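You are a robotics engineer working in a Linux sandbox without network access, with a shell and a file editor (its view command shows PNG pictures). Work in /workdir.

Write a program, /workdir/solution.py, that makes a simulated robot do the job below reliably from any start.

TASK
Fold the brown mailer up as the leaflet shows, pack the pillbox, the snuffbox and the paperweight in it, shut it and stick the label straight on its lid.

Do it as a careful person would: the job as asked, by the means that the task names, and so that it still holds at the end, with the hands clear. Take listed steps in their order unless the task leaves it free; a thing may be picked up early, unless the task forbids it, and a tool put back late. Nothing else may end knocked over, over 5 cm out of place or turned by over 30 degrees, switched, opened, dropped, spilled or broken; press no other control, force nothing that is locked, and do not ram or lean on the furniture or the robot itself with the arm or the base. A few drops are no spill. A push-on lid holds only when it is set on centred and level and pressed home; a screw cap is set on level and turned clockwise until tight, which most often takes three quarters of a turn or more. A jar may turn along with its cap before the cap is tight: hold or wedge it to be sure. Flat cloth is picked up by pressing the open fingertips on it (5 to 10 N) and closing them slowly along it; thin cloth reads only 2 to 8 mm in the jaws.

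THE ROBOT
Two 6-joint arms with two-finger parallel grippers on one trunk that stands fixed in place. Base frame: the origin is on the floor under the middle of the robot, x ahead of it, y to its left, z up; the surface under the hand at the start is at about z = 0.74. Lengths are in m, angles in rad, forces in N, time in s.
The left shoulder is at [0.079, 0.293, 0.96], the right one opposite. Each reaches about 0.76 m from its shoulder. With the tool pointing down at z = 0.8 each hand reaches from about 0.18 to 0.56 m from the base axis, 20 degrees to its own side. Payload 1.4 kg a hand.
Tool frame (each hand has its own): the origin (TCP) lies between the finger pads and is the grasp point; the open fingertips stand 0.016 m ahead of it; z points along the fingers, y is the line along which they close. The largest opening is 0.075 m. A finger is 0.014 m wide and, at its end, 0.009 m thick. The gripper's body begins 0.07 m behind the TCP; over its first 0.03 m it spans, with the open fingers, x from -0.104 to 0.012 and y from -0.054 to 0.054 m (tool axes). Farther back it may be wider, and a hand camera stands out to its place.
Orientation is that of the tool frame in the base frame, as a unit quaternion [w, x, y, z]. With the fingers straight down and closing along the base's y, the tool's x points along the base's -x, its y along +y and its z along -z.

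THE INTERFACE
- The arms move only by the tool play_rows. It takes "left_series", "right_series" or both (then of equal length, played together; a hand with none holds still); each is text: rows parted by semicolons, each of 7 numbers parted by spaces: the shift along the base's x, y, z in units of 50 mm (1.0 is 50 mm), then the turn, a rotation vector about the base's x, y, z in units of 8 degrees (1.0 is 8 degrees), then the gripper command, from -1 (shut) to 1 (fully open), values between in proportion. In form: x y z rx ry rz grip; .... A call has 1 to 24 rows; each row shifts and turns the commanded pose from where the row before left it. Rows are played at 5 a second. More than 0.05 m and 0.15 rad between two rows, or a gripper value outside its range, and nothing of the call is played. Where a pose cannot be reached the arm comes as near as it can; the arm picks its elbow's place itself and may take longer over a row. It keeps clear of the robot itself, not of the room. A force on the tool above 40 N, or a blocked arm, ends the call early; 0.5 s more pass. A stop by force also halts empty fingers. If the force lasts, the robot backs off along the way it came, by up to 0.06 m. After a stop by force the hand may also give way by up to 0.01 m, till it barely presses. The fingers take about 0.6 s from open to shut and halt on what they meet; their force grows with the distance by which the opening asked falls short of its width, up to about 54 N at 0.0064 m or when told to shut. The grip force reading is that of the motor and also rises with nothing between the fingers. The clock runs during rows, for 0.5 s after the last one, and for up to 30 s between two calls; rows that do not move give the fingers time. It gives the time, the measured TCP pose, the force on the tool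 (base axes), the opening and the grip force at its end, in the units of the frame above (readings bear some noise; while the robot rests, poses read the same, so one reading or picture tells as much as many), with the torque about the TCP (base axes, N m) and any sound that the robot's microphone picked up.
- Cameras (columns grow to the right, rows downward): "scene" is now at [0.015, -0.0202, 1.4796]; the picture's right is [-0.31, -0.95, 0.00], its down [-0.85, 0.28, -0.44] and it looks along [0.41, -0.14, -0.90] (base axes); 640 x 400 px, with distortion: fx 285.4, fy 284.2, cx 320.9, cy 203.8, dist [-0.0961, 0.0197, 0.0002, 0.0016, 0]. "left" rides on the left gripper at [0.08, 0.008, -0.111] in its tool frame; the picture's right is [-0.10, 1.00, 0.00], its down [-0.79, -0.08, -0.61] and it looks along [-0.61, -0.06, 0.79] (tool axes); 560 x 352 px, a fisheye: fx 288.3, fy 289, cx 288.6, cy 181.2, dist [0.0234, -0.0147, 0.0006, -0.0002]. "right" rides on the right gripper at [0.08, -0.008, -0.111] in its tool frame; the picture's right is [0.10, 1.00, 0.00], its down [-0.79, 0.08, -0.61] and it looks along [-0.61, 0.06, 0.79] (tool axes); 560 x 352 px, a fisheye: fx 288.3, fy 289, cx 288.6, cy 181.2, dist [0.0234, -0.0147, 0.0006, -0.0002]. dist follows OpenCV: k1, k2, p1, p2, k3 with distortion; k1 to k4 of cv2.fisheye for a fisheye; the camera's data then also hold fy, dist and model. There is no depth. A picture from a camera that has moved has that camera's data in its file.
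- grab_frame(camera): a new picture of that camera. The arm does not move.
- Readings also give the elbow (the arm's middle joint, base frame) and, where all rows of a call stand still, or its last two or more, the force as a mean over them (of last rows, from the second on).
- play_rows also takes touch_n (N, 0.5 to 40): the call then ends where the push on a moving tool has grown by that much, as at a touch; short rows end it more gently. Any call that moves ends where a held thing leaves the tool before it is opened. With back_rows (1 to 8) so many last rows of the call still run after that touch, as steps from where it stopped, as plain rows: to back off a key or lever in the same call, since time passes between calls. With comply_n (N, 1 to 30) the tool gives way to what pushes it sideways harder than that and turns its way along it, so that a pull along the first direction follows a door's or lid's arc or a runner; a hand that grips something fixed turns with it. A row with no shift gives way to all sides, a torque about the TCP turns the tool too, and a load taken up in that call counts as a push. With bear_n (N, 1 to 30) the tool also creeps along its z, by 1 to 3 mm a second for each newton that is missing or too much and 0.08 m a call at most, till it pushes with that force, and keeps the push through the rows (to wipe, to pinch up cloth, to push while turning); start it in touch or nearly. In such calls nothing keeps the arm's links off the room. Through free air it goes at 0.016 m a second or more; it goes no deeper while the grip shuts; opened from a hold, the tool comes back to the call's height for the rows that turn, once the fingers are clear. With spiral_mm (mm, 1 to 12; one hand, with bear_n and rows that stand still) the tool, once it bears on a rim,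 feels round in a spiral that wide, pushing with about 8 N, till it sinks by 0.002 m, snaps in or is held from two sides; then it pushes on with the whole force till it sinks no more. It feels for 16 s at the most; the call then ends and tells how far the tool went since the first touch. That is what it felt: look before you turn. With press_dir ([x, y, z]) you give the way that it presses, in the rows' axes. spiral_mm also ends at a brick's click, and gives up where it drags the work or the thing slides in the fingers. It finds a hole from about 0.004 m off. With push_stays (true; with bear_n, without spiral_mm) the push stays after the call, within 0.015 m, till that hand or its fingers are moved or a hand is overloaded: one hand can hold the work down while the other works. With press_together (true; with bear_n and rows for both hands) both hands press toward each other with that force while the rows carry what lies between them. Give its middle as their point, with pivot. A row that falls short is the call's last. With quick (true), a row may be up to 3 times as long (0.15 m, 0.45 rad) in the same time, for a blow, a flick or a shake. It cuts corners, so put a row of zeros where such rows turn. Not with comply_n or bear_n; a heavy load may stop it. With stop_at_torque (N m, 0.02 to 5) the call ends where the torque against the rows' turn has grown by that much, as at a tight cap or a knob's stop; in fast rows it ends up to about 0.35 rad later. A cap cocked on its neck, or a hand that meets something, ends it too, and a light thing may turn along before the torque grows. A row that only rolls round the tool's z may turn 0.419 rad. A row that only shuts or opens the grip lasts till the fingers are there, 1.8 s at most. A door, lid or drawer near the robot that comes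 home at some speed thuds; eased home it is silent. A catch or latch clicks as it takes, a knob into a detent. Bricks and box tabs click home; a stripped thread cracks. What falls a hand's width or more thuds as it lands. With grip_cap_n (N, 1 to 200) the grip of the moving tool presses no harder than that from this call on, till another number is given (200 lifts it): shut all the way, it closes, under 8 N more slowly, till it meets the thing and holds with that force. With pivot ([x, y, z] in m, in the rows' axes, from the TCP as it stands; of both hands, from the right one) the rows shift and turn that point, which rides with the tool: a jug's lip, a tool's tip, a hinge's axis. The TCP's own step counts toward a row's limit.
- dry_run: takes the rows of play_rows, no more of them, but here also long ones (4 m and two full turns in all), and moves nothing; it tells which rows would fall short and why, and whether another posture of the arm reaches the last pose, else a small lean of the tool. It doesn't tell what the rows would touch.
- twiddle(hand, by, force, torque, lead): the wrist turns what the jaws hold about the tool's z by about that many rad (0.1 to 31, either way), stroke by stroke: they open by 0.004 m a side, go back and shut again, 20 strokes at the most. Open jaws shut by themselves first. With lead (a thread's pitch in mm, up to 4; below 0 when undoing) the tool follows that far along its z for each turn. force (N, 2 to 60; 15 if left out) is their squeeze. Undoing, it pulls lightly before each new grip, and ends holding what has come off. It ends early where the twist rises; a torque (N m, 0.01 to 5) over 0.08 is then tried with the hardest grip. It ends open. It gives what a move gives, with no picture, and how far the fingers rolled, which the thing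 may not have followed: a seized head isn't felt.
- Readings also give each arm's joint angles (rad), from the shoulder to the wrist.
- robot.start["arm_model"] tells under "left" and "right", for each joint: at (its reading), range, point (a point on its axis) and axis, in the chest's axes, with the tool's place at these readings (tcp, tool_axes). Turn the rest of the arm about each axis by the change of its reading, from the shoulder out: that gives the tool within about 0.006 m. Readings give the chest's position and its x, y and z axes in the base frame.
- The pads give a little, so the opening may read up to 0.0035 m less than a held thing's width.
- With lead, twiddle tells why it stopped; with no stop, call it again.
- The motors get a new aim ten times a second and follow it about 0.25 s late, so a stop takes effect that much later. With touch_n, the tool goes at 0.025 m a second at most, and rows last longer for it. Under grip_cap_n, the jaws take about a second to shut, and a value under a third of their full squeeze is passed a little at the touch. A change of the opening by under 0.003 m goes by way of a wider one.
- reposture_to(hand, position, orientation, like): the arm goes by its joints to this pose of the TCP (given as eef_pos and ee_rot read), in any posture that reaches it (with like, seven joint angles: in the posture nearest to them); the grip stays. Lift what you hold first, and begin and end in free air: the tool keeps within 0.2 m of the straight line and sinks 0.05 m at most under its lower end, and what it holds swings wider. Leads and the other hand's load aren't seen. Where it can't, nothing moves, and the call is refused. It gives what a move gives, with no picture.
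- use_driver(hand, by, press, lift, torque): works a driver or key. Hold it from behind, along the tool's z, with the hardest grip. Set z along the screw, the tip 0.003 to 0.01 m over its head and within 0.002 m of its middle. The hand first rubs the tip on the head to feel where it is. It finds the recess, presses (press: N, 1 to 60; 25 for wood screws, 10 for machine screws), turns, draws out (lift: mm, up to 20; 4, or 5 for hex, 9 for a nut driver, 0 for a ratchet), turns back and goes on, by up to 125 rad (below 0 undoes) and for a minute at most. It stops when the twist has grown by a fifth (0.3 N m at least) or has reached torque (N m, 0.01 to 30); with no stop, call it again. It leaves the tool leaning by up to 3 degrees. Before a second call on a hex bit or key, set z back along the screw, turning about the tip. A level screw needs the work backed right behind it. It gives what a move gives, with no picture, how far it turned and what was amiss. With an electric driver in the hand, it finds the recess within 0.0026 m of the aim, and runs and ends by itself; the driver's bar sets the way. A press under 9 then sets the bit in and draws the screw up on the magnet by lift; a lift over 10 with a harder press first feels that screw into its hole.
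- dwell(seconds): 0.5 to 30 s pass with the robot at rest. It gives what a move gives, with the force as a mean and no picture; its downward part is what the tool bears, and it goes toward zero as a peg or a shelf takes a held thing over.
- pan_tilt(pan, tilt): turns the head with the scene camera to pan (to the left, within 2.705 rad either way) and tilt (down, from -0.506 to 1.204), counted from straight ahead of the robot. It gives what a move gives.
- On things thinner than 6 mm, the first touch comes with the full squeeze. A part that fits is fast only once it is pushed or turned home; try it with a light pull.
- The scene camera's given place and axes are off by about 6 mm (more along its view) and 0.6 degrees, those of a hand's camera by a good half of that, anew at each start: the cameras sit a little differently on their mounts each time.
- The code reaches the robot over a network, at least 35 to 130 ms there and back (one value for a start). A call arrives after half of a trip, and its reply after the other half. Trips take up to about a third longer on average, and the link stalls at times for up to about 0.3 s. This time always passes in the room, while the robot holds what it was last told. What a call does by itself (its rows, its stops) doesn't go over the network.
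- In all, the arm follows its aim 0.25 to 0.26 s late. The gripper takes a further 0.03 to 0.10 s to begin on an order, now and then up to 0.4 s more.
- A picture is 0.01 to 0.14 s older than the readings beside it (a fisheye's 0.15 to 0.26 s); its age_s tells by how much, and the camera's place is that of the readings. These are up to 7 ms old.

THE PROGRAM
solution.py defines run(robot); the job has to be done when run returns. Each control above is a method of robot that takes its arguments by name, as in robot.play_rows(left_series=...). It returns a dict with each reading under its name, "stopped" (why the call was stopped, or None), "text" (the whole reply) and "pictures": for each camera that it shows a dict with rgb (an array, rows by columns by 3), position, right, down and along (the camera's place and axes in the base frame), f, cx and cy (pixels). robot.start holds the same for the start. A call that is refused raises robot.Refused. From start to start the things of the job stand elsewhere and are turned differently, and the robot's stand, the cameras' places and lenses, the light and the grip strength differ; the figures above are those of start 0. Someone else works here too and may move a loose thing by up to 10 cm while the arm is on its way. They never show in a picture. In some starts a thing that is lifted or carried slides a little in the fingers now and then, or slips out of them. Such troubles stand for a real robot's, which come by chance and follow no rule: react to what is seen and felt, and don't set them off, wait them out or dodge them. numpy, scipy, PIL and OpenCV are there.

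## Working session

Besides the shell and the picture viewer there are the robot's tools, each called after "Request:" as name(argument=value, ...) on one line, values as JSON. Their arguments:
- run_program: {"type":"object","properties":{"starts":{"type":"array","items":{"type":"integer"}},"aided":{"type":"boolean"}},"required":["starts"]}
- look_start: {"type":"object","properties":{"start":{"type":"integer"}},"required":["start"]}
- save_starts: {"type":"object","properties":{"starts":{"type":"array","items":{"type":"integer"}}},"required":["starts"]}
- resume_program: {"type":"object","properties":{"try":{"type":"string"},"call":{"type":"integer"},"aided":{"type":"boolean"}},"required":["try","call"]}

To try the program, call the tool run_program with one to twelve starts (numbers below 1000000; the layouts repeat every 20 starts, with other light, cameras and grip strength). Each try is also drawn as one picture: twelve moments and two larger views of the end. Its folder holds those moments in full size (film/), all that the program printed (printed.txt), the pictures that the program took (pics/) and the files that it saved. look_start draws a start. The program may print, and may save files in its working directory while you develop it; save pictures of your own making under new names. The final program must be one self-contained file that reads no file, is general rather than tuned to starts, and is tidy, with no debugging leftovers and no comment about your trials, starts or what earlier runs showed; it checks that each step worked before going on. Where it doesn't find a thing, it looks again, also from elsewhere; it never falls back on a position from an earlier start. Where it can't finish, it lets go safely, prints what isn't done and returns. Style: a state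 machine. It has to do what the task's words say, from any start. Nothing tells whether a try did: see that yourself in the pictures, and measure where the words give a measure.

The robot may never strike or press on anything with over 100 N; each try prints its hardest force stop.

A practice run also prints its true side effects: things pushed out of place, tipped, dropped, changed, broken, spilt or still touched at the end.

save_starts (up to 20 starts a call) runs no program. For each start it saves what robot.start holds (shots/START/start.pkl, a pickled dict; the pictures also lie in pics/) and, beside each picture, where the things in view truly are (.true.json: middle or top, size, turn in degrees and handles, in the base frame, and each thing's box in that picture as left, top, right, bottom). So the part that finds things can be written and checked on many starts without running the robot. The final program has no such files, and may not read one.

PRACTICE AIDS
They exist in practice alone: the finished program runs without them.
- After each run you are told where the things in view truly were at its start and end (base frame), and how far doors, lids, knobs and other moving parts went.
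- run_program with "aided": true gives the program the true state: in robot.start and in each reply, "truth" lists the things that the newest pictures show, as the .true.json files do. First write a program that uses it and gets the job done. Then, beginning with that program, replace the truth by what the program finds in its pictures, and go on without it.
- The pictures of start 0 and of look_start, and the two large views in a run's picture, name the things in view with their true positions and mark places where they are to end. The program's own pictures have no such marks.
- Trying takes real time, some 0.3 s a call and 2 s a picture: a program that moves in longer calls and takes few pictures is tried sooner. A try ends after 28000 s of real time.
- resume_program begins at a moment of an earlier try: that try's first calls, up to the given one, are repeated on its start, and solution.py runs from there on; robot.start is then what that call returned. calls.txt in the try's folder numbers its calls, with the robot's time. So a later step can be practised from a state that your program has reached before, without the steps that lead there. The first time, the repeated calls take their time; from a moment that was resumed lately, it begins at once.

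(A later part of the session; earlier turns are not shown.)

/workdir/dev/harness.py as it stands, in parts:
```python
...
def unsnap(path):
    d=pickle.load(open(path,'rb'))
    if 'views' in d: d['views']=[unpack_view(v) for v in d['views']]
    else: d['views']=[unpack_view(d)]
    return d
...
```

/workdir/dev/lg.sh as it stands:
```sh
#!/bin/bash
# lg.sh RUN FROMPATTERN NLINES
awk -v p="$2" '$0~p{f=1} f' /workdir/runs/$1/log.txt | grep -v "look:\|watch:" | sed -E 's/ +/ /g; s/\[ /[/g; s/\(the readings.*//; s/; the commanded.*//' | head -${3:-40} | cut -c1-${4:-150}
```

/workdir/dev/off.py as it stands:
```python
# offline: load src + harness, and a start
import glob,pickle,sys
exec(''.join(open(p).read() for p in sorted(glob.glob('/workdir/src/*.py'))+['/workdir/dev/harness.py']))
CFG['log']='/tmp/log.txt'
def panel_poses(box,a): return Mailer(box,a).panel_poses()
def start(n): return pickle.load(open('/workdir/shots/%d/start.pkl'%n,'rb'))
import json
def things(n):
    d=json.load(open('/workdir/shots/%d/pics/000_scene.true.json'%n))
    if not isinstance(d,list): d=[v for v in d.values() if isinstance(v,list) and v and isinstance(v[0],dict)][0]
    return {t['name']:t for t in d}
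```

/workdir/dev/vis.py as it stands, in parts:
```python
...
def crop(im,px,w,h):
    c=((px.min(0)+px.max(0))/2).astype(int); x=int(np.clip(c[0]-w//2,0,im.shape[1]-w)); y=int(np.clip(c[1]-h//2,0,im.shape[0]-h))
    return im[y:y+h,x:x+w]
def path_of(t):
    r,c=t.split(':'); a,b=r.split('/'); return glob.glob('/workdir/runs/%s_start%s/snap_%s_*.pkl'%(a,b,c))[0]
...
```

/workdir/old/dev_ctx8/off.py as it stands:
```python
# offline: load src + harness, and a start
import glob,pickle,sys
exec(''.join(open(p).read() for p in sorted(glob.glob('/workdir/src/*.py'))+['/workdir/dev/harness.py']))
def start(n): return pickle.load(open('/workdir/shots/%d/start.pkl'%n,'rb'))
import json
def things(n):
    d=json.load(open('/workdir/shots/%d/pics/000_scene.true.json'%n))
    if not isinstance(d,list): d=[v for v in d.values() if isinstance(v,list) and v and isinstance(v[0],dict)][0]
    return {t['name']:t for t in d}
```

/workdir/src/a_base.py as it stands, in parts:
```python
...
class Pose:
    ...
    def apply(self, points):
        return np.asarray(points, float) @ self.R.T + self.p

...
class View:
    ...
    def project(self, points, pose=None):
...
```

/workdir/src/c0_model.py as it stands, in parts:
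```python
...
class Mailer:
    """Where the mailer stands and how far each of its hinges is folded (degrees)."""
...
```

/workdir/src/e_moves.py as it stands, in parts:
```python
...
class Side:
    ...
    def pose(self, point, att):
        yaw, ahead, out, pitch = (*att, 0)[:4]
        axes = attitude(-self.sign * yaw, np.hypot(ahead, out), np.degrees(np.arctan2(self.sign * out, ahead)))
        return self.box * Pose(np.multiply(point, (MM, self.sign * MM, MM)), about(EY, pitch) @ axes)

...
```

```bash
cd /workdir && for r in 092_start98 092_start107 092_start96 092_start97; do echo "#### $r"; dev/lg.sh $r "== fold_tuck" 60 200 | grep -v "fly:\|GLANCE\|^ *$" | sed -E 's/L[FB]e=[0-9]+ //g; s/R[FB]e=[0-9]+ //g; s/[LR][oti]=[0-9]+ //g' | awk '/== turn_box/{print; exit} {print}'; done
```

```text
#### 092_start98
== fold_tuck from call 416 t=874 real=1467: F=89 B=83 lid=5 tuck=45 Lw=85 Rw=86 | (388.3 -8.6 1.4)
 430 wedge_tuck:11 r[64 4 195] d[1 1 0] g63 | F=89 B=83 lid=5 tuck=45 Lw=85 Rw=86 | (388.2 -8.6 1.5)
 431 wedge_tuck:12 r[35 6 132] d[-10 -1 2] g34 | F=89 B=84 lid=12 tuck=126 Lw=85 Rw=86 | (388.3 -8.6 1.5)
 FELT [-1 126 26 39]
 FELT [-1 126 26 39]
 FELT [-1 126 26 39]
 FELT [-1 126 26 39]
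 432 lower_lid:15 r[-28 11 81] d[12 -6 16] g33 | F=89 B=91 lid=58 tuck=127 Lw=88 Rw=88 | (384.1 -12.1 1.1)
 FELT [62 115 26 31]
 FELT [60 122 30 34]
 [call 435] stopped in row 6 (right hand): the held thing left the tool
 438 lower_lid:15 r[-36 10 69] d[2 -2 1] g33 | F=89 B=91 lid=68 tuck=122 Lw=88 Rw=88 | (385.0 -12.2 -0.0)
 438 lower_lid:15 r[-36 10 69] d[2 -2 1] g33 | F=89 B=91 lid=68 tuck=122 Lw=88 Rw=88 | (385.0 -12.2 -0.0)
 FELT [70 114 25 32]
 FELT [70 114 24 32]
 441 seat_lid:3 r[-51 15 57] d[0 -8 1] g43 | F=83 B=91 lid=91 tuck=88 Lw=89 Rw=89 | (383.0 -13.4 -0.6)
 443 close_lid:14 r[-50 8 119] d[-1 -2 -1] g43 | F=83 B=91 lid=91 tuck=88 Lw=89 Rw=89 | (383.0 -13.4 -0.6)
 SEEN q363 4.0s F=87 B=91 lid=83 tuck=87 (392.0 -8.0 -0.8) err(9 5 -0.2) F 86/82 lid 83/91
 GAPE 0
== shut_lid from call 429 t=910 real=1536: F=83 B=91 lid=91 tuck=88 Lw=89 Rw=89 | (383.0 -13.5 -0.6)
 449 slide_box:15 l[-1 115 103] d[1 0 0] g0 r[1 114 103] d[-1 1 0] g0 | F=83 B=91 lid=91 tuck=88 Lw=89 Rw=89 | (383.0 -13.5 -0.6)
 451 slide_box:16 l[-40 112 93] d[1 -1 0] g0 r[85 96 90] d[0 -1 3] g0 | F=83 B=91 lid=91 tuck=88 Lw=89 Rw=89 | (407.7 -5.5 31.2)
 SEEN q359 0.6s F=86 B=91 lid=91 tuck=85 (416.9 -0.8 31.1) err(9 5 -0.1) 
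 GAPE 0
== turn_box from call 448 t=929 real=1563: F=83 B=91 lid=91 tuck=88 Lw=89 Rw=89 | (407.7 -5.5 31.2)
#### 092_start107
== fold_tuck from call 440 t=889 real=1539: F=88 B=83 lid=7 tuck=43 Lw=85 Rw=86 | (392.0 -3.4 1.0)
 454 wedge_tuck:11 r[64 5 194] d[0 0 1] g62 | F=88 B=83 lid=7 tuck=43 Lw=85 Rw=86 | (392.0 -3.4 1.0)
 455 wedge_tuck:12 r[31 7 130] d[-7 -2 4] g32 | F=88 B=84 lid=16 tuck=128 Lw=85 Rw=86 | (392.1 -3.4 1.0)
 FELT [3 128 28 38]
 FELT [3 128 28 38]
 FELT [3 128 28 38]
 FELT [3 128 28 38]
 456 lower_lid:15 r[-25 9 84] d[11 -4 12] g33 | F=88 B=91 lid=56 tuck=126 Lw=88 Rw=88 | (390.7 -5.3 0.8)
 FELT [59 117 28 32]
 FELT [58 121 30 33]
 [call 459] stopped in row 6 (right hand): the held thing left the tool
 462 lower_lid:15 r[-30 8 68] d[0 -2 1] g33 | F=88 B=91 lid=69 tuck=123 Lw=88 Rw=88 | (393.3 -3.6 0.4)
 462 lower_lid:15 r[-30 8 68] d[0 -2 1] g33 | F=88 B=91 lid=69 tuck=123 Lw=88 Rw=88 | (393.3 -3.6 0.4)
 FELT [70 121 28 34]
 FELT [70 117 26 32]
 465 seat_lid:3 r[-46 11 57] d[0 -6 0] g44 | F=83 B=91 lid=91 tuck=88 Lw=89 Rw=89 | (392.0 -4.1 -0.0)
 467 close_lid:14 r[-46 7 117] d[0 -3 1] g44 | F=83 B=91 lid=91 tuck=88 Lw=89 Rw=89 | (392.0 -4.0 -0.0)
 SEEN q375 4.0s F=86 B=91 lid=83 tuck=87 (397.7 -0.8 0.4) err(6 3 0.4) F 86/82 lid 83/91
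 GAPE -1
== shut_lid from call 453 t=925 real=1601: F=83 B=91 lid=91 tuck=88 Lw=89 Rw=89 | (392.0 -4.1 -0.0)
 473 slide_box:15 l[-1 115 105] d[1 0 -2] g0 r[-2 113 102] d[2 2 1] g0 | F=83 B=91 lid=91 tuck=88 Lw=89 Rw=89 | (392.0 -4.1 -0.0)
 475 slide_box:16 l[-41 107 92] d[-1 -2 1] g0 r[76 106 91] d[0 -3 2] g0 | F=83 B=91 lid=91 tuck=88 Lw=89 Rw=89 | (409.9 -4.6 28.8)
 SEEN q374 0.6s F=87 B=91 lid=91 tuck=86 (416.2 -0.7 29.4) err(6 4 0.5) F 86/82
 GAPE 0
== turn_box from call 472 t=942 real=1629: F=83 B=91 lid=91 tuck=88 Lw=89 Rw=89 | (409.8 -4.6 28.8)
#### 092_start96
== fold_tuck from call 433 t=887 real=1497: F=88 B=83 lid=8 tuck=44 Lw=86 Rw=86 | (396.2 -1.7 0.8)
 447 wedge_tuck:11 r[60 6 194] d[2 -1 0] g63 | F=88 B=83 lid=8 tuck=44 Lw=86 Rw=86 | (396.2 -1.8 0.9)
 448 wedge_tuck:12 r[35 7 130] d[-12 -2 3] g33 | F=88 B=83 lid=15 tuck=126 Lw=86 Rw=86 | (396.1 -1.8 1.1)
 FELT [-1 129 27 40]
 FELT [-1 129 27 40]
 FELT [-1 129 27 40]
 FELT [-1 129 27 40]
 449 lower_lid:15 r[-24 12 79] d[10 -7 17] g33 | F=88 B=91 lid=59 tuck=131 Lw=88 Rw=88 | (390.9 -5.9 0.1)
 FELT [62 121 30 33]
 FELT [59 130 35 38]
 [call 452] stopped in row 6 (right hand): the held thing left the tool
 455 lower_lid:15 r[-35 11 67] d[0 -3 3] g33 | F=88 B=91 lid=69 tuck=126 Lw=88 Rw=88 | (388.2 -6.2 -1.0)
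 455 lower_lid:15 r[-35 11 67] d[0 -3 3] g33 | F=88 B=91 lid=69 tuck=126 Lw=88 Rw=88 | (388.2 -6.2 -1.0)
 FELT [71 119 28 33]
 FELT [70 123 30 35]
 458 seat_lid:3 r[-56 14 57] d[0 -7 1] g43 | F=87 B=91 lid=91 tuck=88 Lw=89 Rw=89 | (385.0 -7.1 -1.9)
 460 close_lid:14 r[-56 7 117] d[0 0 0] g43 | F=87 B=91 lid=91 tuck=88 Lw=89 Rw=89 | (385.2 -6.9 -2.1)
 SEEN q366 3.8s F=88 B=91 lid=83 tuck=88 (388.8 -5.4 -1.8) err(4 1 0.3) lid 82/91
 GAPE -1
== shut_lid from call 446 t=923 real=1554: F=87 B=91 lid=91 tuck=88 Lw=89 Rw=89 | (385.3 -6.9 -2.0)
 466 slide_box:15 l[0 114 102] d[0 1 1] g0 r[0 117 102] d[0 -2 1] g0 | F=87 B=91 lid=91 tuck=88 Lw=89 Rw=89 | (385.3 -6.9 -2.0)
 468 slide_box:16 l[-39 110 92] d[1 -2 1] g0 r[90 98 92] d[-1 -2 1] g0 | F=87 B=91 lid=91 tuck=88 Lw=89 Rw=89 | (412.5 -2.9 30.7)
 SEEN q363 0.6s F=87 B=91 lid=91 tuck=85 (415.7 -1.7 30.8) err(3 1 0.1) 
 GAPE -1
== turn_box from call 465 t=941 real=1583: F=87 B=91 lid=91 tuck=88 Lw=89 Rw=89 | (412.5 -2.9 30.7)
#### 092_start97
== fold_tuck from call 432 t=878 real=1501: F=89 B=84 lid=1 tuck=46 Lw=86 Rw=85 | (398.6 5.8 0.9)
 446 wedge_tuck:11 r[73 3 198] d[-2 2 -3] g63 | F=89 B=84 lid=1 tuck=46 Lw=86 Rw=85 | (398.7 5.9 0.9)
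 447 wedge_tuck:12 r[39 5 131] d[-11 0 5] g33 | F=89 B=85 lid=6 tuck=131 Lw=86 Rw=85 | (398.6 5.9 0.9)
 FELT [-4 129 27 40]
 FELT [-4 129 27 40]
 FELT [-4 129 27 40]
 FELT [-4 129 27 40]
 448 lower_lid:15 r[-15 8 87] d[1 -3 8] g32 | F=89 B=91 lid=38 tuck=143 Lw=87 Rw=87 | (384.8 3.9 -2.3)
 FELT [52 133 32 39]
 FELT [43 145 43 51]
 451 lower_lid:15 r[-34 8 75] d[-8 -3 -5] g32 | F=89 B=91 lid=51 tuck=141 Lw=88 Rw=88 | (371.2 2.0 -5.2)
 FELT [62 132 33 40]
 FELT [64 127 29 37]
 454 lower_lid:15 r[-34 9 69] d[-4 -2 1] g37 | F=89 B=91 lid=54 tuck=136 Lw=88 Rw=88 | (371.2 1.9 -5.0)
 FELT [67 123 32 40]
 FELT [67 124 32 40]
 MOVED brown mailer 20 mm [0.383, 0.018, 0.741] -93.0 0 call 457
 MOVED pillbox 21 mm [0.394, -0.038, 0.754] -77.0 0 call 457
 [call 457] stopped in row 11 (right hand): the held thing left the tool
 460 seat_lid:3 r[-32 -7 83] d[-26 12 -25] g44 | F=89 B=91 lid=51 tuck=133 Lw=88 Rw=88 | (377.2 17.8 -3.2)
 460 seat_lid:3 r[-32 -7 83] d[-26 12 -25] g44 | F=89 B=91 lid=51 tuck=133 Lw=88 Rw=88 | (377.2 17.8 -3.2)
 [call 462] stopped in row 6 (right hand): the held thing left the tool
 465 close_lid:14 r[-55 3 118] d[-3 2 -1] g43 | F=89 B=91 lid=29 tuck=112 Lw=86 Rw=85 | (349.7 9.4 -8.6)
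 465 close_lid:14 r[-55 3 118] d[-3 2 -1] g43 | F=89 B=91 lid=29 tuck=112 Lw=86 Rw=85 | (349.7 9.4 -8.6)
 SEEN q324 4.0s F=89 B=91 lid=28 tuck=82 (354.0 3.6 -8.4) err(4 -4 -0.1) 
== shut_lid from call 445 t=919 real=1584: F=89 B=91 lid=27 tuck=83 Lw=86 Rw=85 | (350.0 7.2 -8.3)
 471 hold_down:6 l[61 20 3] d[-1 0 1] g0 | F=89 B=91 lid=27 tuck=83 Lw=86 Rw=85 | (349.6 7.3 -8.4)
 472 wedge_tuck:11 r[-5 5 148] d[0 0 0] g57 | F=89 B=91 lid=27 tuck=83 Lw=86 Rw=85 | (349.8 7.2 -8.2)
 473 wedge_tuck:12 r[5 11 113] d[-7 -6 6] g32 | F=89 B=91 lid=29 tuck=134 Lw=86 Rw=85 | (350.0 6.8 -8.0)
 FELT [26 130 32 39]
 FELT [26 130 32 39]
 FELT [26 130 32 39]
 FELT [26 130 32 39]
 474 lower_lid:15 r[-23 12 80] d[11 -7 15] g33 | F=89 B=91 lid=60 tuck=130 Lw=86 Rw=88 | (349.8 6.8 -8.2)
 FELT [62 123 33 31]
 FELT [61 125 34 32]
 477 lower_lid:15 r[-26 11 64] d[1 -9 4] g32 | F=89 B=91 lid=72 tuck=132 Lw=88 Rw=88 | (349.8 6.8 -8.2)
 FELT [73 126 33 34]
 FELT [73 127 33 34]
 480 seat_lid:3 r[-44 11 59] d[-5 -9 -2] g43 | F=89 B=91 lid=91 tuck=88 Lw=89 Rw=89 | (348.2 6.8 -8.1)
 482 close_lid:14 r[-46 4 122] d[-3 -2 -4] g43 l[60 61 79] d[1 -1 1] g0 | F=89 B=91 lid=85 tuck=94 Lw=89 Rw=89 | (345.9 8.5 -7.3)
 SEEN q354 2.6s F=88 B=91 lid=83 tuck=88 (350.1 5.5 -7.4) err(4 -3 -0.2) 
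 GAPE 3
== shut_lid from call 470 t=956 real=1640: F=89 B=91 lid=85 tuck=94 Lw=89 Rw=89 | (346.1 8.6 -7.2)
 488 press_lid:6 r[-31 13 54] d[3 -8 5] g0 | F=89 B=91 lid=91 tuck=88 Lw=89 Rw=89 | (346.0 8.6 -7.2)
 490 press_lid:8 r[-27 8 123] d[-1 -3 -4] g0 | F=89 B=91 lid=86 tuck=94 Lw=89 Rw=89 | (346.0 8.6 -7.2)
 SEEN q355 2.6s F=88 B=91 lid=83 tuck=87 (349.8 5.5 -7.4) err(4 -3 -0.2) 
 GAPE 2
== shut_lid from call 487 t=988 real=1681: F=89 B=91 lid=86 tuck=94 Lw=89 Rw=89 | (346.0 8.6 -7.2)
 496 slide_box:15 l[-1 116 103] d[1 -1 0] g0 r[2 115 107] d[-2 0 -4] g0 | F=89 B=91 lid=86 tuck=94 Lw=89 Rw=89 | (346.0 8.6 -7.2)
 MOVED brown mailer 60 mm [0.406, 0.0, 0.742] -67.0 0 call 497
 498 slide_box:16 l[-8 99 91] d[1 0 2] g0 r[140 94 97] d[-2 -2 -4] g0 | F=89 B=91 lid=85 tuck=94 Lw=89 Rw=89 | (416.4 -1.0 29.2)
```

```bash
cd /workdir && for r in 092_start94 092_start95 092_start99 092_start112 092_start108 092_start109; do echo "#### $r"; dev/lg.sh $r "== fold_tuck" 90 200 | grep -v "fly:\|GLANCE\|^ *$\|FELT\|\[call\|MOVED\|wedge_tuck:11\|SEEN\|slide_box" | uniq | sed -E 's/L[FB]e=[0-9]+ //g; s/R[FB]e=[0-9]+ //g; s/[LR][oti]=[0-9]+ //g' | awk '/== turn_box/{exit} {print}'; done
```

```text
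#### 092_start94
== fold_tuck from call 433 t=872 real=1485: F=89 B=85 lid=3 tuck=44 Lw=86 Rw=85 | (402.0 32.0 0.0)
 448 wedge_tuck:12 r[36 6 128] d[-11 -1 6] g33 | F=89 B=86 lid=9 tuck=131 Lw=86 Rw=85 | (401.9 32.0 0.0)
 449 lower_lid:15 r[-20 10 79] d[8 -5 15] g33 | F=89 B=91 lid=56 tuck=135 Lw=88 Rw=88 | (397.6 29.0 -0.3)
 455 lower_lid:15 r[-32 10 66] d[2 -3 3] g33 | F=89 B=91 lid=69 tuck=128 Lw=88 Rw=88 | (396.0 29.0 -1.2)
 458 seat_lid:3 r[-51 13 56] d[-3 -6 1] g43 | F=89 B=91 lid=91 tuck=88 Lw=89 Rw=89 | (392.7 28.1 -2.2)
 460 close_lid:14 r[-52 8 116] d[-2 -1 1] g43 | F=89 B=91 lid=91 tuck=88 Lw=89 Rw=89 | (392.7 28.8 -2.2)
 GAPE 0
== shut_lid from call 446 t=907 real=1540: F=89 B=91 lid=91 tuck=88 Lw=89 Rw=89 | (392.5 28.6 -2.1)
 GAPE 0
#### 092_start95
== fold_tuck from call 435 t=875 real=1463: F=89 B=85 lid=1 tuck=46 Lw=85 Rw=86 | (398.0 -3.7 0.6)
 450 wedge_tuck:12 r[40 7 130] d[-11 -2 5] g33 | F=89 B=85 lid=7 tuck=133 Lw=85 Rw=86 | (397.9 -3.7 0.6)
 451 lower_lid:15 r[-21 9 81] d[7 -4 14] g33 | F=89 B=91 lid=55 tuck=137 Lw=88 Rw=88 | (393.0 -6.9 -0.0)
 457 lower_lid:15 r[-34 9 67] d[0 -2 2] g33 | F=89 B=91 lid=69 tuck=130 Lw=88 Rw=88 | (390.0 -6.9 -1.2)
 460 seat_lid:3 r[-51 10 59] d[-6 -5 -1] g43 | F=89 B=91 lid=91 tuck=88 Lw=89 Rw=89 | (386.2 -7.9 -2.1)
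 462 close_lid:14 r[-55 8 117] d[-1 -3 1] g43 | F=89 B=91 lid=91 tuck=88 Lw=89 Rw=89 | (386.2 -7.8 -2.1)
 GAPE 0
== shut_lid from call 448 t=910 real=1517: F=89 B=91 lid=91 tuck=88 Lw=89 Rw=89 | (386.4 -7.6 -2.1)
 GAPE -2
#### 092_start99
== fold_tuck from call 459 t=977 real=1597: F=89 B=84 lid=4 tuck=45 Lw=87 Rw=86 | (393.4 5.8 -0.3)
 474 wedge_tuck:12 r[35 8 129] d[-9 -3 5] g33 | F=89 B=85 lid=11 tuck=130 Lw=87 Rw=86 | (393.1 5.9 -0.0)
 475 lower_lid:15 r[-23 9 83] d[9 -4 12] g34 | F=89 B=91 lid=55 tuck=130 Lw=88 Rw=88 | (392.0 4.4 -0.6)
 478 lower_lid:15 r[-31 11 65] d[3 -4 4] g33 | F=89 B=91 lid=70 tuck=130 Lw=88 Rw=88 | (390.0 1.1 -1.2)
 481 seat_lid:3 r[-52 15 58] d[0 -7 -1] g43 | F=88 B=91 lid=91 tuck=88 Lw=89 Rw=89 | (382.2 -1.4 -2.8)
 483 close_lid:14 r[-50 12 117] d[-1 -4 1] g43 | F=88 B=91 lid=91 tuck=88 Lw=89 Rw=89 | (382.7 -1.0 -3.1)
 GAPE 0
== shut_lid from call 472 t=1010 real=1654: F=88 B=91 lid=91 tuck=88 Lw=89 Rw=89 | (382.6 -1.1 -3.0)
 GAPE 0
#### 092_start112
== fold_tuck from call 431 t=866 real=1452: F=90 B=85 lid=1 tuck=46 Lw=87 Rw=85 | (384.4 34.9 0.9)
 446 wedge_tuck:12 r[39 7 131] d[-11 -2 5] g32 | F=90 B=86 lid=6 tuck=131 Lw=87 Rw=85 | (384.7 35.0 0.9)
 447 lower_lid:15 r[-23 13 80] d[9 -8 16] g33 | F=90 B=91 lid=56 tuck=134 Lw=88 Rw=88 | (378.3 30.0 -0.2)
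 450 lower_lid:15 r[-36 16 65] d[1 -7 5] g33 | F=90 B=91 lid=69 tuck=132 Lw=88 Rw=88 | (371.8 26.9 -2.2)
 453 seat_lid:3 r[-58 18 57] d[-2 -8 1] g43 | F=89 B=91 lid=91 tuck=88 Lw=89 Rw=89 | (366.0 25.1 -3.6)
 455 close_lid:14 r[-60 14 118] d[0 -3 0] g43 | F=89 B=91 lid=91 tuck=88 Lw=89 Rw=89 | (366.0 25.2 -3.7)
 GAPE -1
== shut_lid from call 444 t=899 real=1505: F=89 B=91 lid=91 tuck=88 Lw=89 Rw=89 | (366.2 25.4 -3.7)
 GAPE -1
#### 092_start108
== fold_tuck from call 454 t=907 real=1532: F=89 B=84 lid=1 tuck=46 Lw=82 Rw=85 | (404.1 9.7 1.9)
 469 wedge_tuck:12 r[41 6 132] d[-13 -1 4] g33 | F=89 B=86 lid=6 tuck=129 Lw=82 Rw=85 | (404.0 9.8 1.8)
 470 lower_lid:15 r[-6 6 105] d[-9 -1 -9] g33 | F=89 B=91 lid=32 tuck=149 Lw=83 Rw=85 | (397.1 7.3 -0.2) t2
 473 lower_lid:15 r[-41 13 74] d[18 -8 23] g33 | F=88 B=91 lid=64 tuck=127 Lw=88 Rw=85 | (388.1 0.9 -1.9)
 476 seat_lid:3 r[-60 14 58] d[-4 -5 0] g43 | F=88 B=91 lid=91 tuck=88 Lw=89 Rw=85 | (382.2 -0.7 -3.9)
 478 close_lid:14 r[-62 10 118] d[-2 -1 -1] g43 | F=88 B=91 lid=90 tuck=90 Lw=89 Rw=85 | (382.2 -0.7 -3.9)
 GAPE -1
== shut_lid from call 467 t=939 real=1590: F=88 B=91 lid=90 tuck=90 Lw=89 Rw=85 | (382.3 -0.8 -3.8)
 GAPE 0
#### 092_start109
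== fold_tuck from call 444 t=903 real=1514: F=89 B=85 lid=1 tuck=45 Lw=86 Rw=83 | (396.6 44.7 0.3)
 459 wedge_tuck:12 r[46 13 126] d[-19 -8 9] g48 | F=89 B=83 lid=-3 tuck=98 Lw=86 Rw=83 | (392.7 45.1 0.1) t1
 460 lower_lid:15 r[-18 8 82] d[2 -3 5] g49 | F=89 B=91 lid=48 tuck=93 Lw=88 Rw=88 | (397.8 50.3 1.1)
 463 lower_lid:15 r[-20 5 75] d[-11 -6 -12] g49 | F=89 B=91 lid=53 tuck=93 Lw=88 Rw=88 | (399.2 53.1 0.3)
 466 lower_lid:15 r[-19 2 73] d[-10 -6 -10] g49 | F=89 B=91 lid=53 tuck=92 Lw=88 Rw=88 | (401.0 56.6 -0.6)
 469 lower_lid:15 r[-19 0 71] d[-9 -8 -8] g49 | F=89 B=91 lid=53 tuck=92 Lw=88 Rw=88 | (401.6 58.9 -1.5)
 474 lower_lid:15 STOP r[-11 -3 81] d[-2 -1 0] g49 | F=89 B=91 lid=49 tuck=98 Lw=88 Rw=88 | (401.0 61.1 -2.4)
 477 close_lid:10 r[-11 -5 83] d[-2 0 -2] g55 | F=89 B=91 lid=47 tuck=55 Lw=88 Rw=88 | (401.0 61.2 -2.5)
 478 close_lid:14 r[-12 -2 139] d[-1 -2 2] g54 | F=89 B=91 lid=29 tuck=54 Lw=87 Rw=83 | (396.6 60.9 -4.7)
== shut_lid from call 457 t=932 real=1580: F=89 B=91 lid=22 tuck=42 Lw=87 Rw=83 | (396.0 60.3 -4.8)
 485 wedge_tuck:12 r[22 15 113] d[-12 -10 14] g33 | F=89 B=91 lid=53 tuck=68 Lw=88 Rw=88 | (436.8 58.7 7.8)
 486 lower_lid:15 r[-22 22 59] d[16 -17 28] g33 | F=89 B=91 lid=82 tuck=55 Lw=89 Rw=89 | (431.7 56.9 5.8)
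 489 seat_lid:3 r[-31 24 64] d[2 -8 -6] g43 | F=89 B=91 lid=86 tuck=33 Lw=89 Rw=89 | (437.3 58.9 6.6)
 491 close_lid:14 r[-28 19 118] d[-1 -2 0] g43 | F=90 B=91 lid=55 tuck=42 Lw=88 Rw=88 | (438.1 60.1 6.5)
== shut_lid from call 483 t=962 real=1629: F=90 B=91 lid=55 tuck=42 Lw=88 Rw=88 | (438.1 60.1 6.5)
 497 hold_down:6 l[77 18 3] d[-17 2 1] g0 | F=90 B=91 lid=55 tuck=42 Lw=88 Rw=88 | (438.1 60.1 6.5)
 499 wedge_tuck:12 r[-11 8 104] d[-10 -3 -7] g33 | F=90 B=88 lid=57 tuck=100 Lw=88 Rw=88 | (451.6 63.3 10.8) t1
 500 lower_lid:15 r[-42 17 51] d[12 -12 19] g33 | F=91 B=91 lid=84 tuck=64 Lw=89 Rw=89 | (451.7 62.6 11.1)
 503 seat_lid:3 r[-47 14 64] d[2 -7 -6] g42 | F=91 B=91 lid=86 tuck=41 Lw=89 Rw=89 | (450.9 62.6 10.8)
 505 close_lid:14 r[-46 10 117] d[2 -3 0] g43 l[60 61 77] d[0 -1 3] g0 | F=91 B=91 lid=54 tuck=43 Lw=88 Rw=88 | (432.0 63.2 17.2)
== shut_lid from call 496 t=1000 real=1688: F=91 B=91 lid=54 tuck=43 Lw=88 Rw=88 | (431.9 63.0 17.1)
 511 hold_down:6 l[61 20 3] d[0 0 1] g0 | F=91 B=91 lid=54 tuck=43 Lw=88 Rw=88 | (431.1 63.0 17.1)
 513 wedge_tuck:12 r[-19 9 98] d[-1 -4 0] g33 | F=91 B=91 lid=79 tuck=56 Lw=88 Rw=88 | (431.3 62.0 18.7)
 514 lower_lid:15 r[-40 9 73] d[9 -4 -3] g32 | F=91 B=91 lid=86 tuck=46 Lw=89 Rw=89 | (433.3 63.8 18.0)
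 517 seat_lid:3 r[-50 10 63] d[3 -5 -6] g43 | F=91 B=91 lid=86 tuck=43 Lw=89 Rw=89 | (430.0 63.0 17.7)
 519 close_lid:14 r[-47 7 118] d[0 -2 0] g43 l[59 59 80] d[1 1 0] g0 | F=91 B=91 lid=54 tuck=44 Lw=88 Rw=88 | (425.7 63.1 18.8)
== shut_lid from call 510 t=1035 real=1751: F=91 B=91 lid=54 tuck=44 Lw=88 Rw=88 | (425.7 63.1 18.8)
 525 hold_down:6 l[60 20 3] d[1 0 1] g0 | F=91 B=91 lid=54 tuck=44 Lw=88 Rw=88 | (424.0 62.4 18.9)
 527 wedge_tuck:12 r[-19 9 101] d[-1 -4 -3] g33 | F=91 B=91 lid=77 tuck=57 Lw=88 Rw=88 | (424.1 61.4 20.2)
```

```bash
cd /workdir && dev/lg.sh 092_start109 "== fold_tuck" 14 220 | sed -E 's/L[FB]e=[0-9]+ //g; s/R[FB]e=[0-9]+ //g; s/[LR][oti]=[0-9]+ //g'; grep SEEN runs/092_start109/log.txt | tail -12 | head -5; for r in 94 95 96 97 98 99 107 108 112 109; do grep -B8 "== fold_tuck" runs/092_start$r/log.txt | grep SEEN | cut -c1-150; done; cat dev/qs.py | head -80
```

```text
== fold_tuck from call 444 t=903 real=1514: F=89 B=85 lid=1 tuck=45 Lw=86 Rw=83 | (396.6 44.7 0.3)
 458 wedge_tuck:11 r[70 4 197] d[-2 1 -2] g63 | F=89 B=85 lid=1 tuck=45 Lw=86 Rw=83 | (396.7 44.8 0.3)
 459 wedge_tuck:12 r[46 13 126] d[-19 -8 9] g48 | F=89 B=83 lid=-3 tuck=98 Lw=86 Rw=83 | (392.7 45.1 0.1) t1
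 FELT [-16 130 29 60]
 FELT [-16 130 29 60]
 FELT [-16 130 29 60]
 FELT [-16 130 29 60]
 460 lower_lid:15 r[-18 8 82] d[2 -3 5] g49 | F=89 B=91 lid=48 tuck=93 Lw=88 Rw=88 | (397.8 50.3 1.1)
 FELT [50 123 31 56]
 GLANCE (395.0 41.6 0.1) -> (395.4 47.9 1.3) true (397.9 50.3 1.2)
 FELT [50 123 31 56]
 463 lower_lid:15 r[-20 5 75] d[-11 -6 -12] g49 | F=89 B=91 lid=53 tuck=93 Lw=88 Rw=88 | (399.2 53.1 0.3)
 FELT [56 123 32 56]
 GLANCE (395.0 41.6 0.1) -> (396.8 50.9 0.3) true (399.2 53.1 0.3)
  SEEN q281 0.6s F=88 B=88 (414.5 126.6 2.1) err(-2 -2 0.2) 
  SEEN q283 0.6s F=90 B=88 (414.4 126.6 2.1) err(-2 -2 0.2) 
  SEEN q285 0.6s F=90 B=88 (392.6 42.6 0.9) err(-2 -3 0.0) 
  SEEN q304 1.6s F=89 B=86 Lw=85 (393.7 44.3 1.4) err(-2 -2 -0.1) 
  SEEN q310 1.5s F=89 B=86 Lw=85 Rw=83 (393.8 41.4 0.5) err(-2 -3 0.2) 
  SEEN q329 1.6s F=89 B=84 lid=5 tuck=44 Lw=84 Rw=85 (390.7 45.9 0.0) err(-11 14 0.0) 
  SEEN q340 1.7s F=89 B=85 tuck=47 Lw=83 Rw=86 (401.3 -1.9 0.6) err(3 2 -0.0) 
  SEEN q337 1.6s F=89 B=82 lid=10 tuck=44 Lw=84 Rw=86 (398.9 -0.8 0.9) err(3 1 0.1) 
  SEEN q321 1.6s F=89 B=84 tuck=46 Lw=84 Rw=85 (403.0 2.7 0.7) err(4 -3 -0.2) 
  SEEN q342 1.6s F=89 B=82 lid=8 tuck=44 Lw=83 Rw=86 (397.0 -4.0 1.3) err(9 5 -0.1) 
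  SEEN q338 1.6s F=89 B=83 lid=5 tuck=45 Lw=85 Rw=87 (398.6 -1.7 -0.4) err(5 -8 -0.1) 
  SEEN q356 1.7s F=88 B=82 lid=8 tuck=42 Lw=83 Rw=86 (398.0 -0.3 1.4) err(6 3 0.4) 
  SEEN q243 1.6s F=89 B=85 tuck=47 Lw=81 Rw=85 (396.2 23.5 1.9) err(-8 14 0.0) 
  SEEN q341 1.6s F=90 B=84 tuck=46 Lw=85 Rw=86 (391.9 38.2 0.7) err(7 3 -0.2) 
  SEEN q303 1.6s F=89 B=84 tuck=45 Lw=84 Rw=83 (395.0 41.6 0.1) err(-2 -3 -0.2) 
# quasi-static 2D model of the wedge stroke
import numpy as np
R=np.radians
def d2(a): return np.stack([np.cos(a),np.sin(a)],-1)
def cr(a,b): return a[...,0]*b[...,1]-a[...,1]*b[...,0]
def straddle(b,l,t,behind,ahead,clear):
    h=np.array([51.5,1.4])+54.6*d2(R(b)); L=R(b+l); T=R(b+l+t); e=h+100*d2(L)
    rear=e-behind*d2(L)-(1.4+clear)*d2(L+np.pi/2); front=e+ahead*d2(T)-1.4*d2(T+np.pi/2)
    u,z=rear-front; gap=np.hypot(u,z); p=np.clip(np.degrees(np.arctan2(-z,u)),-50,10); lev=gap/2*np.array([-np.cos(R(p)),np.sin(R(p))])
    return np.r_[front-lev if p>0 else rear+lev,gap,p]
def sim(legs,b0,l0,t0,N=120,held=False,seed=0,steps=1000,m=.55,ml=.3,mk=.28):
    "legs: list of (u,z,gap,pitch,Fu,Fz)"
    g=np.random.default_rng(seed); U=lambda a,b:g.uniform(a,b,N)
    mu=m*U(.9,1.1); mt=U(.4,.7)+10*held; C=np.stack([U(5,8),U(1.5,3)],-1); off=np.stack([g.normal(0,2,N),g.normal(0,1.5,N)],-1); ferr=np.stack([g.normal(0,.3,N),g.normal(0,.7,N)],-1)
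    My=np.stack([ml*U(.9,1.1),mk*U(.9,1.1)],-1)*1000; bf=U(80,160)
    th=np.tile([b0,l0,t0],(N,1)).astype(float); mx=np.tile([14+l0/.72,14+t0/.70],(N,1)); bx=np.zeros(N)
    legs=np.array(legs); p=legs[0,:2]+off; ft=np.zeros((2,N)); last=None; tmax=th[:,2].copy()
    for k in range((len(legs)-1)*steps+600):
        s=min(k/steps,len(legs)-1); i=min(int(s),len(legs)-2); a=legs[i]+(legs[i+1]-legs[i])*(s-i)
        A=R(np.cumsum(th,1)); H0=np.stack([51.5+bx,0*bx+1.4],-1); H1=H0+54.6*d2(A[:,0]); H2=H1+100*d2(A[:,1])
        y=np.array([np.cos(R(a[3])),-np.sin(R(a[3]))]); up=np.array([-y[1],y[0]])
        F=np.zeros((N,2)); M=np.zeros((N,3)); cur=[]
        for j,sg in enumerate((-1,1)):
            c=p+sg*(a[2]/2+3.5)*y+3.5*up
            onlid=(j==1)|(((c-H2)*d2(A[:,2])).sum(-1)<0)
            O=np.where(np.atleast_1d(onlid)[:,None],H1,H2); ang=np.where(onlid,A[:,1],A[:,2]); tg=d2(ang); n=-d2(ang+np.pi/2)
            r=((c-O)*tg).sum(-1); pen=4.9-((c-O)*n).sum(-1); fn=np.where((pen>0)&(pen<9)&(r<np.where(onlid,104,53)),5*pen,0); cur.append(np.where(onlid,r,r+100))
            if last is not None: ft[j]=np.clip(ft[j]+3*(cur[j]-last[j]),-mu*fn,mu*fn)
            f=-fn[:,None]*n+ft[j][:,None]*tg; pt=c-3.5*n; F+=f
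            M+=np.stack([cr(pt-H0,f),cr(pt-H1,f),cr(pt-H2,f)*~onlid],-1)
        last=cur
        mx=np.maximum(mx,th[:,1:]); rg=14+.29*(mx-14); spring=My*(th[:,1:]-(mx-rg))/rg
        mb=M[:,0]-6*(th[:,0]-78); mb=np.sign(mb)*np.maximum(np.abs(mb)-bf,0)
        th[:,0]=np.clip(th[:,0]+mb*2e-4,81,91.4); th[:,1:]+=(M[:,1:]-spring)*np.array([4e-4,2e-3]); tmax=np.maximum(tmax,th[:,2])
        fb=np.sign(F[:,0])*np.maximum(np.abs(F[:,0])-mt*(2-F[:,1]),0); bx+=fb*0.03
        p=p+0.03*((a[:2]+off-p)/C+a[4:]+ferr*min(s,1)-F)
    return dict(th=th,d=a[:2]-p,bx=bx,ahead=cur[0]-100,tmax=tmax,F=F)
def path(start,goal,spec,behind=24,most=7.5):
    start,goal=np.array(start,float),np.array(goal,float); out=[]
    for share,ahead,clear,force,slope,*dl in spec:
        a=start+share*(goal-start); a[1]+=dl[0] if dl else 0
        out.append(np.r_[straddle(*a,behind,ahead,clear),force*most*np.sin(R(slope)),-force*most*np.cos(R(slope))])
    return out
def rep(name,r):
    ok=(r['th'][:,2]>102)&(r['ahead']>18)&(r['th'][:,1]<55); P=lambda x:np.percentile(x,[5,50,95]).round().astype(int) if len(x) else '-'
    print('%-22s ok %3d%%'%(name,100*ok.mean()),'B',P(r['th'][ok,0]),'lid',P(r['th'][ok,1]),'tuck',P(r['th'][ok,2]),'du',P(r['d'][ok,0]),'dz',P(r['d'][ok,1]),'slid',P(r['bx']),'ahead',P(r['ahead'][ok]))
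if __name__=='__main__':
    for st in ((84,1,46),(83,6,44),(83,10,42),(82,14,38)):
        g=(91,st[1]+8,124); sl=g[1]+12
        rep('old %s'%(st,),sim(path(np.add(st,(-1,2,0)),g,[(0,26,8,0,0),(.3,28,8,.55,sl),(.65,30,6,.9,sl),(1,31,2,1,sl)],27),*st))
```

```bash
cd /workdir && ls runs/092_start97/ | grep glance; cat dev/vis.py | head -60
```

```text
snap_0450_glance.pkl
snap_0453_glance.pkl
snap_0456_glance.pkl
snap_0476_glance.pkl
snap_0479_glance.pkl
exec(open('/workdir/dev/off.py').read())
from PIL import Image
def truth_of(d):
    m=true_mailer(d['truth'],d['now']) or Mailer(d['before'][0],true_angles(d['truth']))
    return m
def overlay(v,m,pose=None,scale=2,box=None,colour=(0,255,255),img=None):
    im=cv2.resize(v.rgb,None,fx=scale,fy=scale,interpolation=cv2.INTER_CUBIC) if img is None else img
    allp=[]
    for n,P in m.panel_poses().items():
        o=PANELS[n].outline; o=np.vstack([a+(b-a)*t for a,b in zip(o,np.roll(o,-1,0)) for t in np.arange(0,1,.1)])
        px=(v.project(P.apply(o),pose)+.5)*scale-.5; allp.append(px)
        for p in px: cv2.circle(im,tuple(np.round(p).astype(int)),0,colour,-1)
    return im,np.vstack(allp)
def crop(im,px,w,h):
    c=((px.min(0)+px.max(0))/2).astype(int); x=int(np.clip(c[0]-w//2,0,im.shape[1]-w)); y=int(np.clip(c[1]-h//2,0,im.shape[0]-h))
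    return im[y:y+h,x:x+w]
def path_of(t):
    r,c=t.split(':'); a,b=r.split('/'); return glob.glob('/workdir/runs/%s_start%s/snap_%s_*.pkl'%(a,b,c))[0]
def show(V,m,size=440):
    fit=Fit(V,m); out=[]
    for v,e,sc in zip(V,fit.edges(m),(2.5,1.25,1.25)):
        im=cv2.resize(v.rgb,None,fx=sc,fy=sc,interpolation=cv2.INTER_CUBIC); px=(v.project(e.points)+.5)*sc-.5
        for p,s in zip(px,e.support): cv2.circle(im,tuple(np.round(p).astype(int)),1,(0,255,0) if s>0.1 else (255,0,0) if s<-0.1 else (255,255,0),-1)
        out.append(crop(im,px,size+60,size))
    return np.hstack(out)
```

```bash
cd /workdir && cat > /tmp/g.py <<'E'
exec(open('/workdir/dev/vis.py').read())
rows=[]
for t in ('092/97:0450','092/97:0456'):
    d=unsnap(path_of(t)); m=Mailer(*d['before']); out=[]
    for v,sc in zip(d['views'],(3.5,2)):
        im=cv2.resize(v.rgb,None,fx=sc,fy=sc,interpolation=cv2.INTER_CUBIC)
        px=(v.project(m.pose.apply(np.array([[-.02,0,.06]])))+.5)*sc
        out.append(crop(im,px,560,440))
    rows.append(np.hstack(out))
Image.fromarray(np.vstack(rows)).save('/tmp/g.png')
E
python3 /tmp/g.py
```

```text
(no output)
```

View /tmp/g.png

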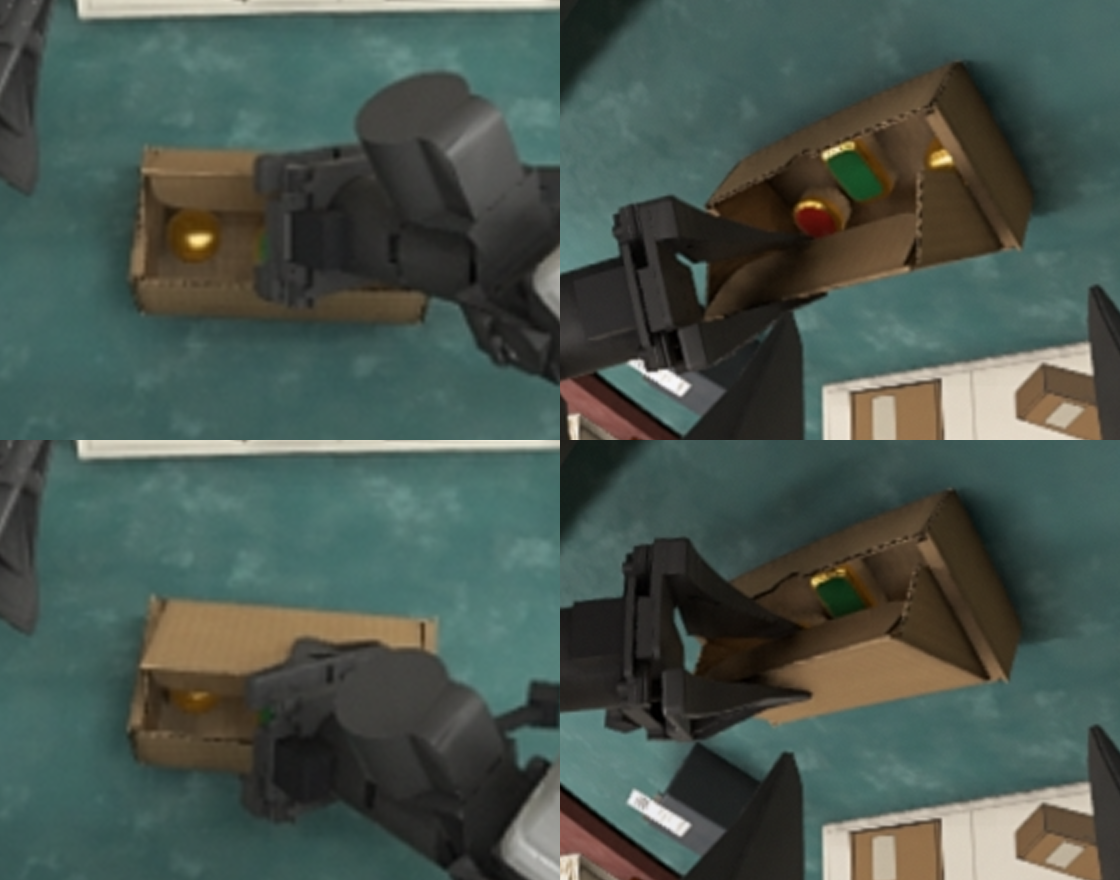

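```bash
cd /workdir && sed -n '/^def finger_hull/,/^class Arm/p' src/a_base.py; grep -n "HAND_HULL" -A6 src/a_base.py | head -40; cat src/c0_model.py
```

```text
def finger_hull(gap):
    one = FINGER_HULL + gap / 2 * EY
    return np.vstack([one, one * (1, -1, 1)])


def hand_distances(poses, gap, points):
    """For each tip pose, how near the hand comes to any of the points."""
    boxes = np.concatenate([HAND_BOXES, FINGER_BOXES + gap / 2 * EY])[:, :, None]
    spots = [pose.local(points) for pose in poses]
    spots = [np.c_[spot[:, 0], np.abs(spot[:, 1]), spot[:, 2]] for spot in spots]
    return np.array([np.linalg.norm(np.maximum(boxes[:, 0] - spot, spot - boxes[:, 1]).clip(0), axis=2).min() for spot in spots])


class Arm:
121:HAND_HULL = np.vstack([lattice(np.linspace(-104, 12, 5), (-54, 0, 54), (-86, -116)), lattice((62, 98), (-22, 22), (-108, -146)),
122-                       lattice((-77, -44, -11), (-33, 0, 33), (-145, -170, -210))])
123-FINGER_HULL = np.vstack([lattice((-6, 6), (0, 7), 0), lattice((-22, -8, 7), (0, 8), -21), lattice((-42, -17, 9), (0, 16), -45),
124-                         lattice((-72, -30, 11), (0, 28), -80)])
125-HAND_BOXES = np.array([[(-104, 0, -145), (12, 54, -86)], [(12, 0, -146), (98, 22, -108)], [(-77, 0, -260), (-11, 33, -145)]]) * MM
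126-FINGER_BOXES = np.array([[(-12, 0, -15), (7, 7, 0)], [(-30, 0, -35), (8, 12, -15)], [(-50, 0, -58), (9, 19, -35)], [(-74, 0, -86), (11, 28, -58)]]) * MM
127-TRUNK_X, TRUNK_Z = 0.165, 0.855
--
221:        hull = self.read_pose(q).apply(HAND_HULL)
222-        joints = min(np.min(q - self.limits[:, 0]), np.min(self.limits[:, 1] - q), q[2] - LEAST_ELBOW)
223-        return min(0.12 * joints - 10 * miss, np.maximum(hull[:, 0] - TRUNK_X, hull[:, 2] - TRUNK_Z).min(),
224:                   pose.apply(HAND_HULL)[:, 2].min() - TABLE_Z - 0.004)
225-
226-    def calibrate(self):
227-        """Fit the arm's errors to all camera poses that were measured so far."""
228-        sags = [self.sag(q) for q, _, _ in self.sightings]
229-
230-        def residuals(errors):


# -------------------------------------------------------------- the mailer

# The mailer's frame lies under the middle of its floor: u towards the lid, v to the left, z up.
CARD = 2.8
WALL_U, LID_U, TUCK_U = 51.5, 106.1, 206.1
EAR_V, WING_V, OUTER_V, TOP_V, INNER_V, TIP_V = 94.9, 87.0, 98.4, 153.3, 160.1, 213.9
LID_LENGTH, LID_HEIGHT = TUCK_U - LID_U, LID_U - WALL_U + CARD / 2

Panel = namedtuple('Panel', 'parent hinge axis outline')


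def make_panels():
    """Each panel as it lies in the flat blank (mm); a positive angle folds it up."""
    def mirrored(half):
        return half + [(u, -v) for u, v in half[::-1]]

    panels = {
        'floor': (None, (0, 0), EX, mirrored([(WALL_U, OUTER_V), (-WALL_U, OUTER_V)])),
        'front': ('floor', (-WALL_U, 0), EY, mirrored([(-WALL_U, EAR_V), (-106.7, EAR_V)])),
        'back': ('floor', (WALL_U, 0), -EY, mirrored([(LID_U, EAR_V), (WALL_U, EAR_V)])),
        'lid': ('back', (LID_U, 0), -EY, mirrored([(TUCK_U, WING_V), (LID_U, WING_V)])),
        'tuck': ('lid', (TUCK_U, 0), -EY, mirrored([(256.2, 61), (250, 77), (235, 82.9), (TUCK_U, 82.9)]))}
    ear = [(104.5, EAR_V), (103.6, 118.7), (88.6, 142.9), (55, 142.9), (55, EAR_V)]
    sided = {
        'front ear': ('front', EAR_V, [(-u, v) for u, v in ear[::-1]]),
        'back ear': ('back', EAR_V, ear),
        'wing': ('lid', WING_V, [(200, WING_V), (184.5, 133.6), (152.3, 133.6), (132.4, 121.2), (116, 105), (108.5, WING_V)]),
        'outer': ('floor', OUTER_V, [(52.9, OUTER_V), (52.9, TOP_V), (-52.9, TOP_V), (-52.9, OUTER_V)]),
        'top': ('outer', TOP_V, [(49, TOP_V), (49, INNER_V), (-49, INNER_V), (-49, TOP_V)]),
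        'inner': ('top', INNER_V, [(48.9, INNER_V), (46.3, TIP_V), (-46.3, TIP_V), (-48.9, INNER_V)])}
    for hand, side in SIDE.items():
        for name, (parent, hinge, outline) in sided.items():
            parent = f'{hand} {parent}' if parent in sided else parent
            panels[f'{hand} {name}'] = (parent, (0, side * hinge), side * EX, [(u, side * v) for u, v in outline[::side]])
    return {name: Panel(parent, np.r_[hinge, CARD / 2] * MM, axis, np.c_[outline, [CARD / 2] * len(outline)] * MM)
            for name, (parent, hinge, axis, outline) in panels.items()}


PANELS = make_panels()


class Mailer:
    """Where the mailer stands and how far each of its hinges is folded (degrees)."""

    def __init__(self, pose, angles=()):
        self.pose = pose
        self.angles = dict.fromkeys(PANELS, 0.0) | dict(angles)

    def __getitem__(self, name):
        return self.angles[name]

    def folded(self, angles):
        return Mailer(self.pose, self.angles | angles)

    def side(self, hand):
        return Side(self.pose, hand)

    def panel_poses(self):
        """For each panel, the placement that takes it from the flat blank to where it is."""
        poses = {None: self.pose}
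        for name, panel in PANELS.items():
            R = about(panel.axis, self[name])
            poses[name] = poses[panel.parent] * Pose(panel.hinge - R @ panel.hinge, R)
        del poses[None]
        return poses
```

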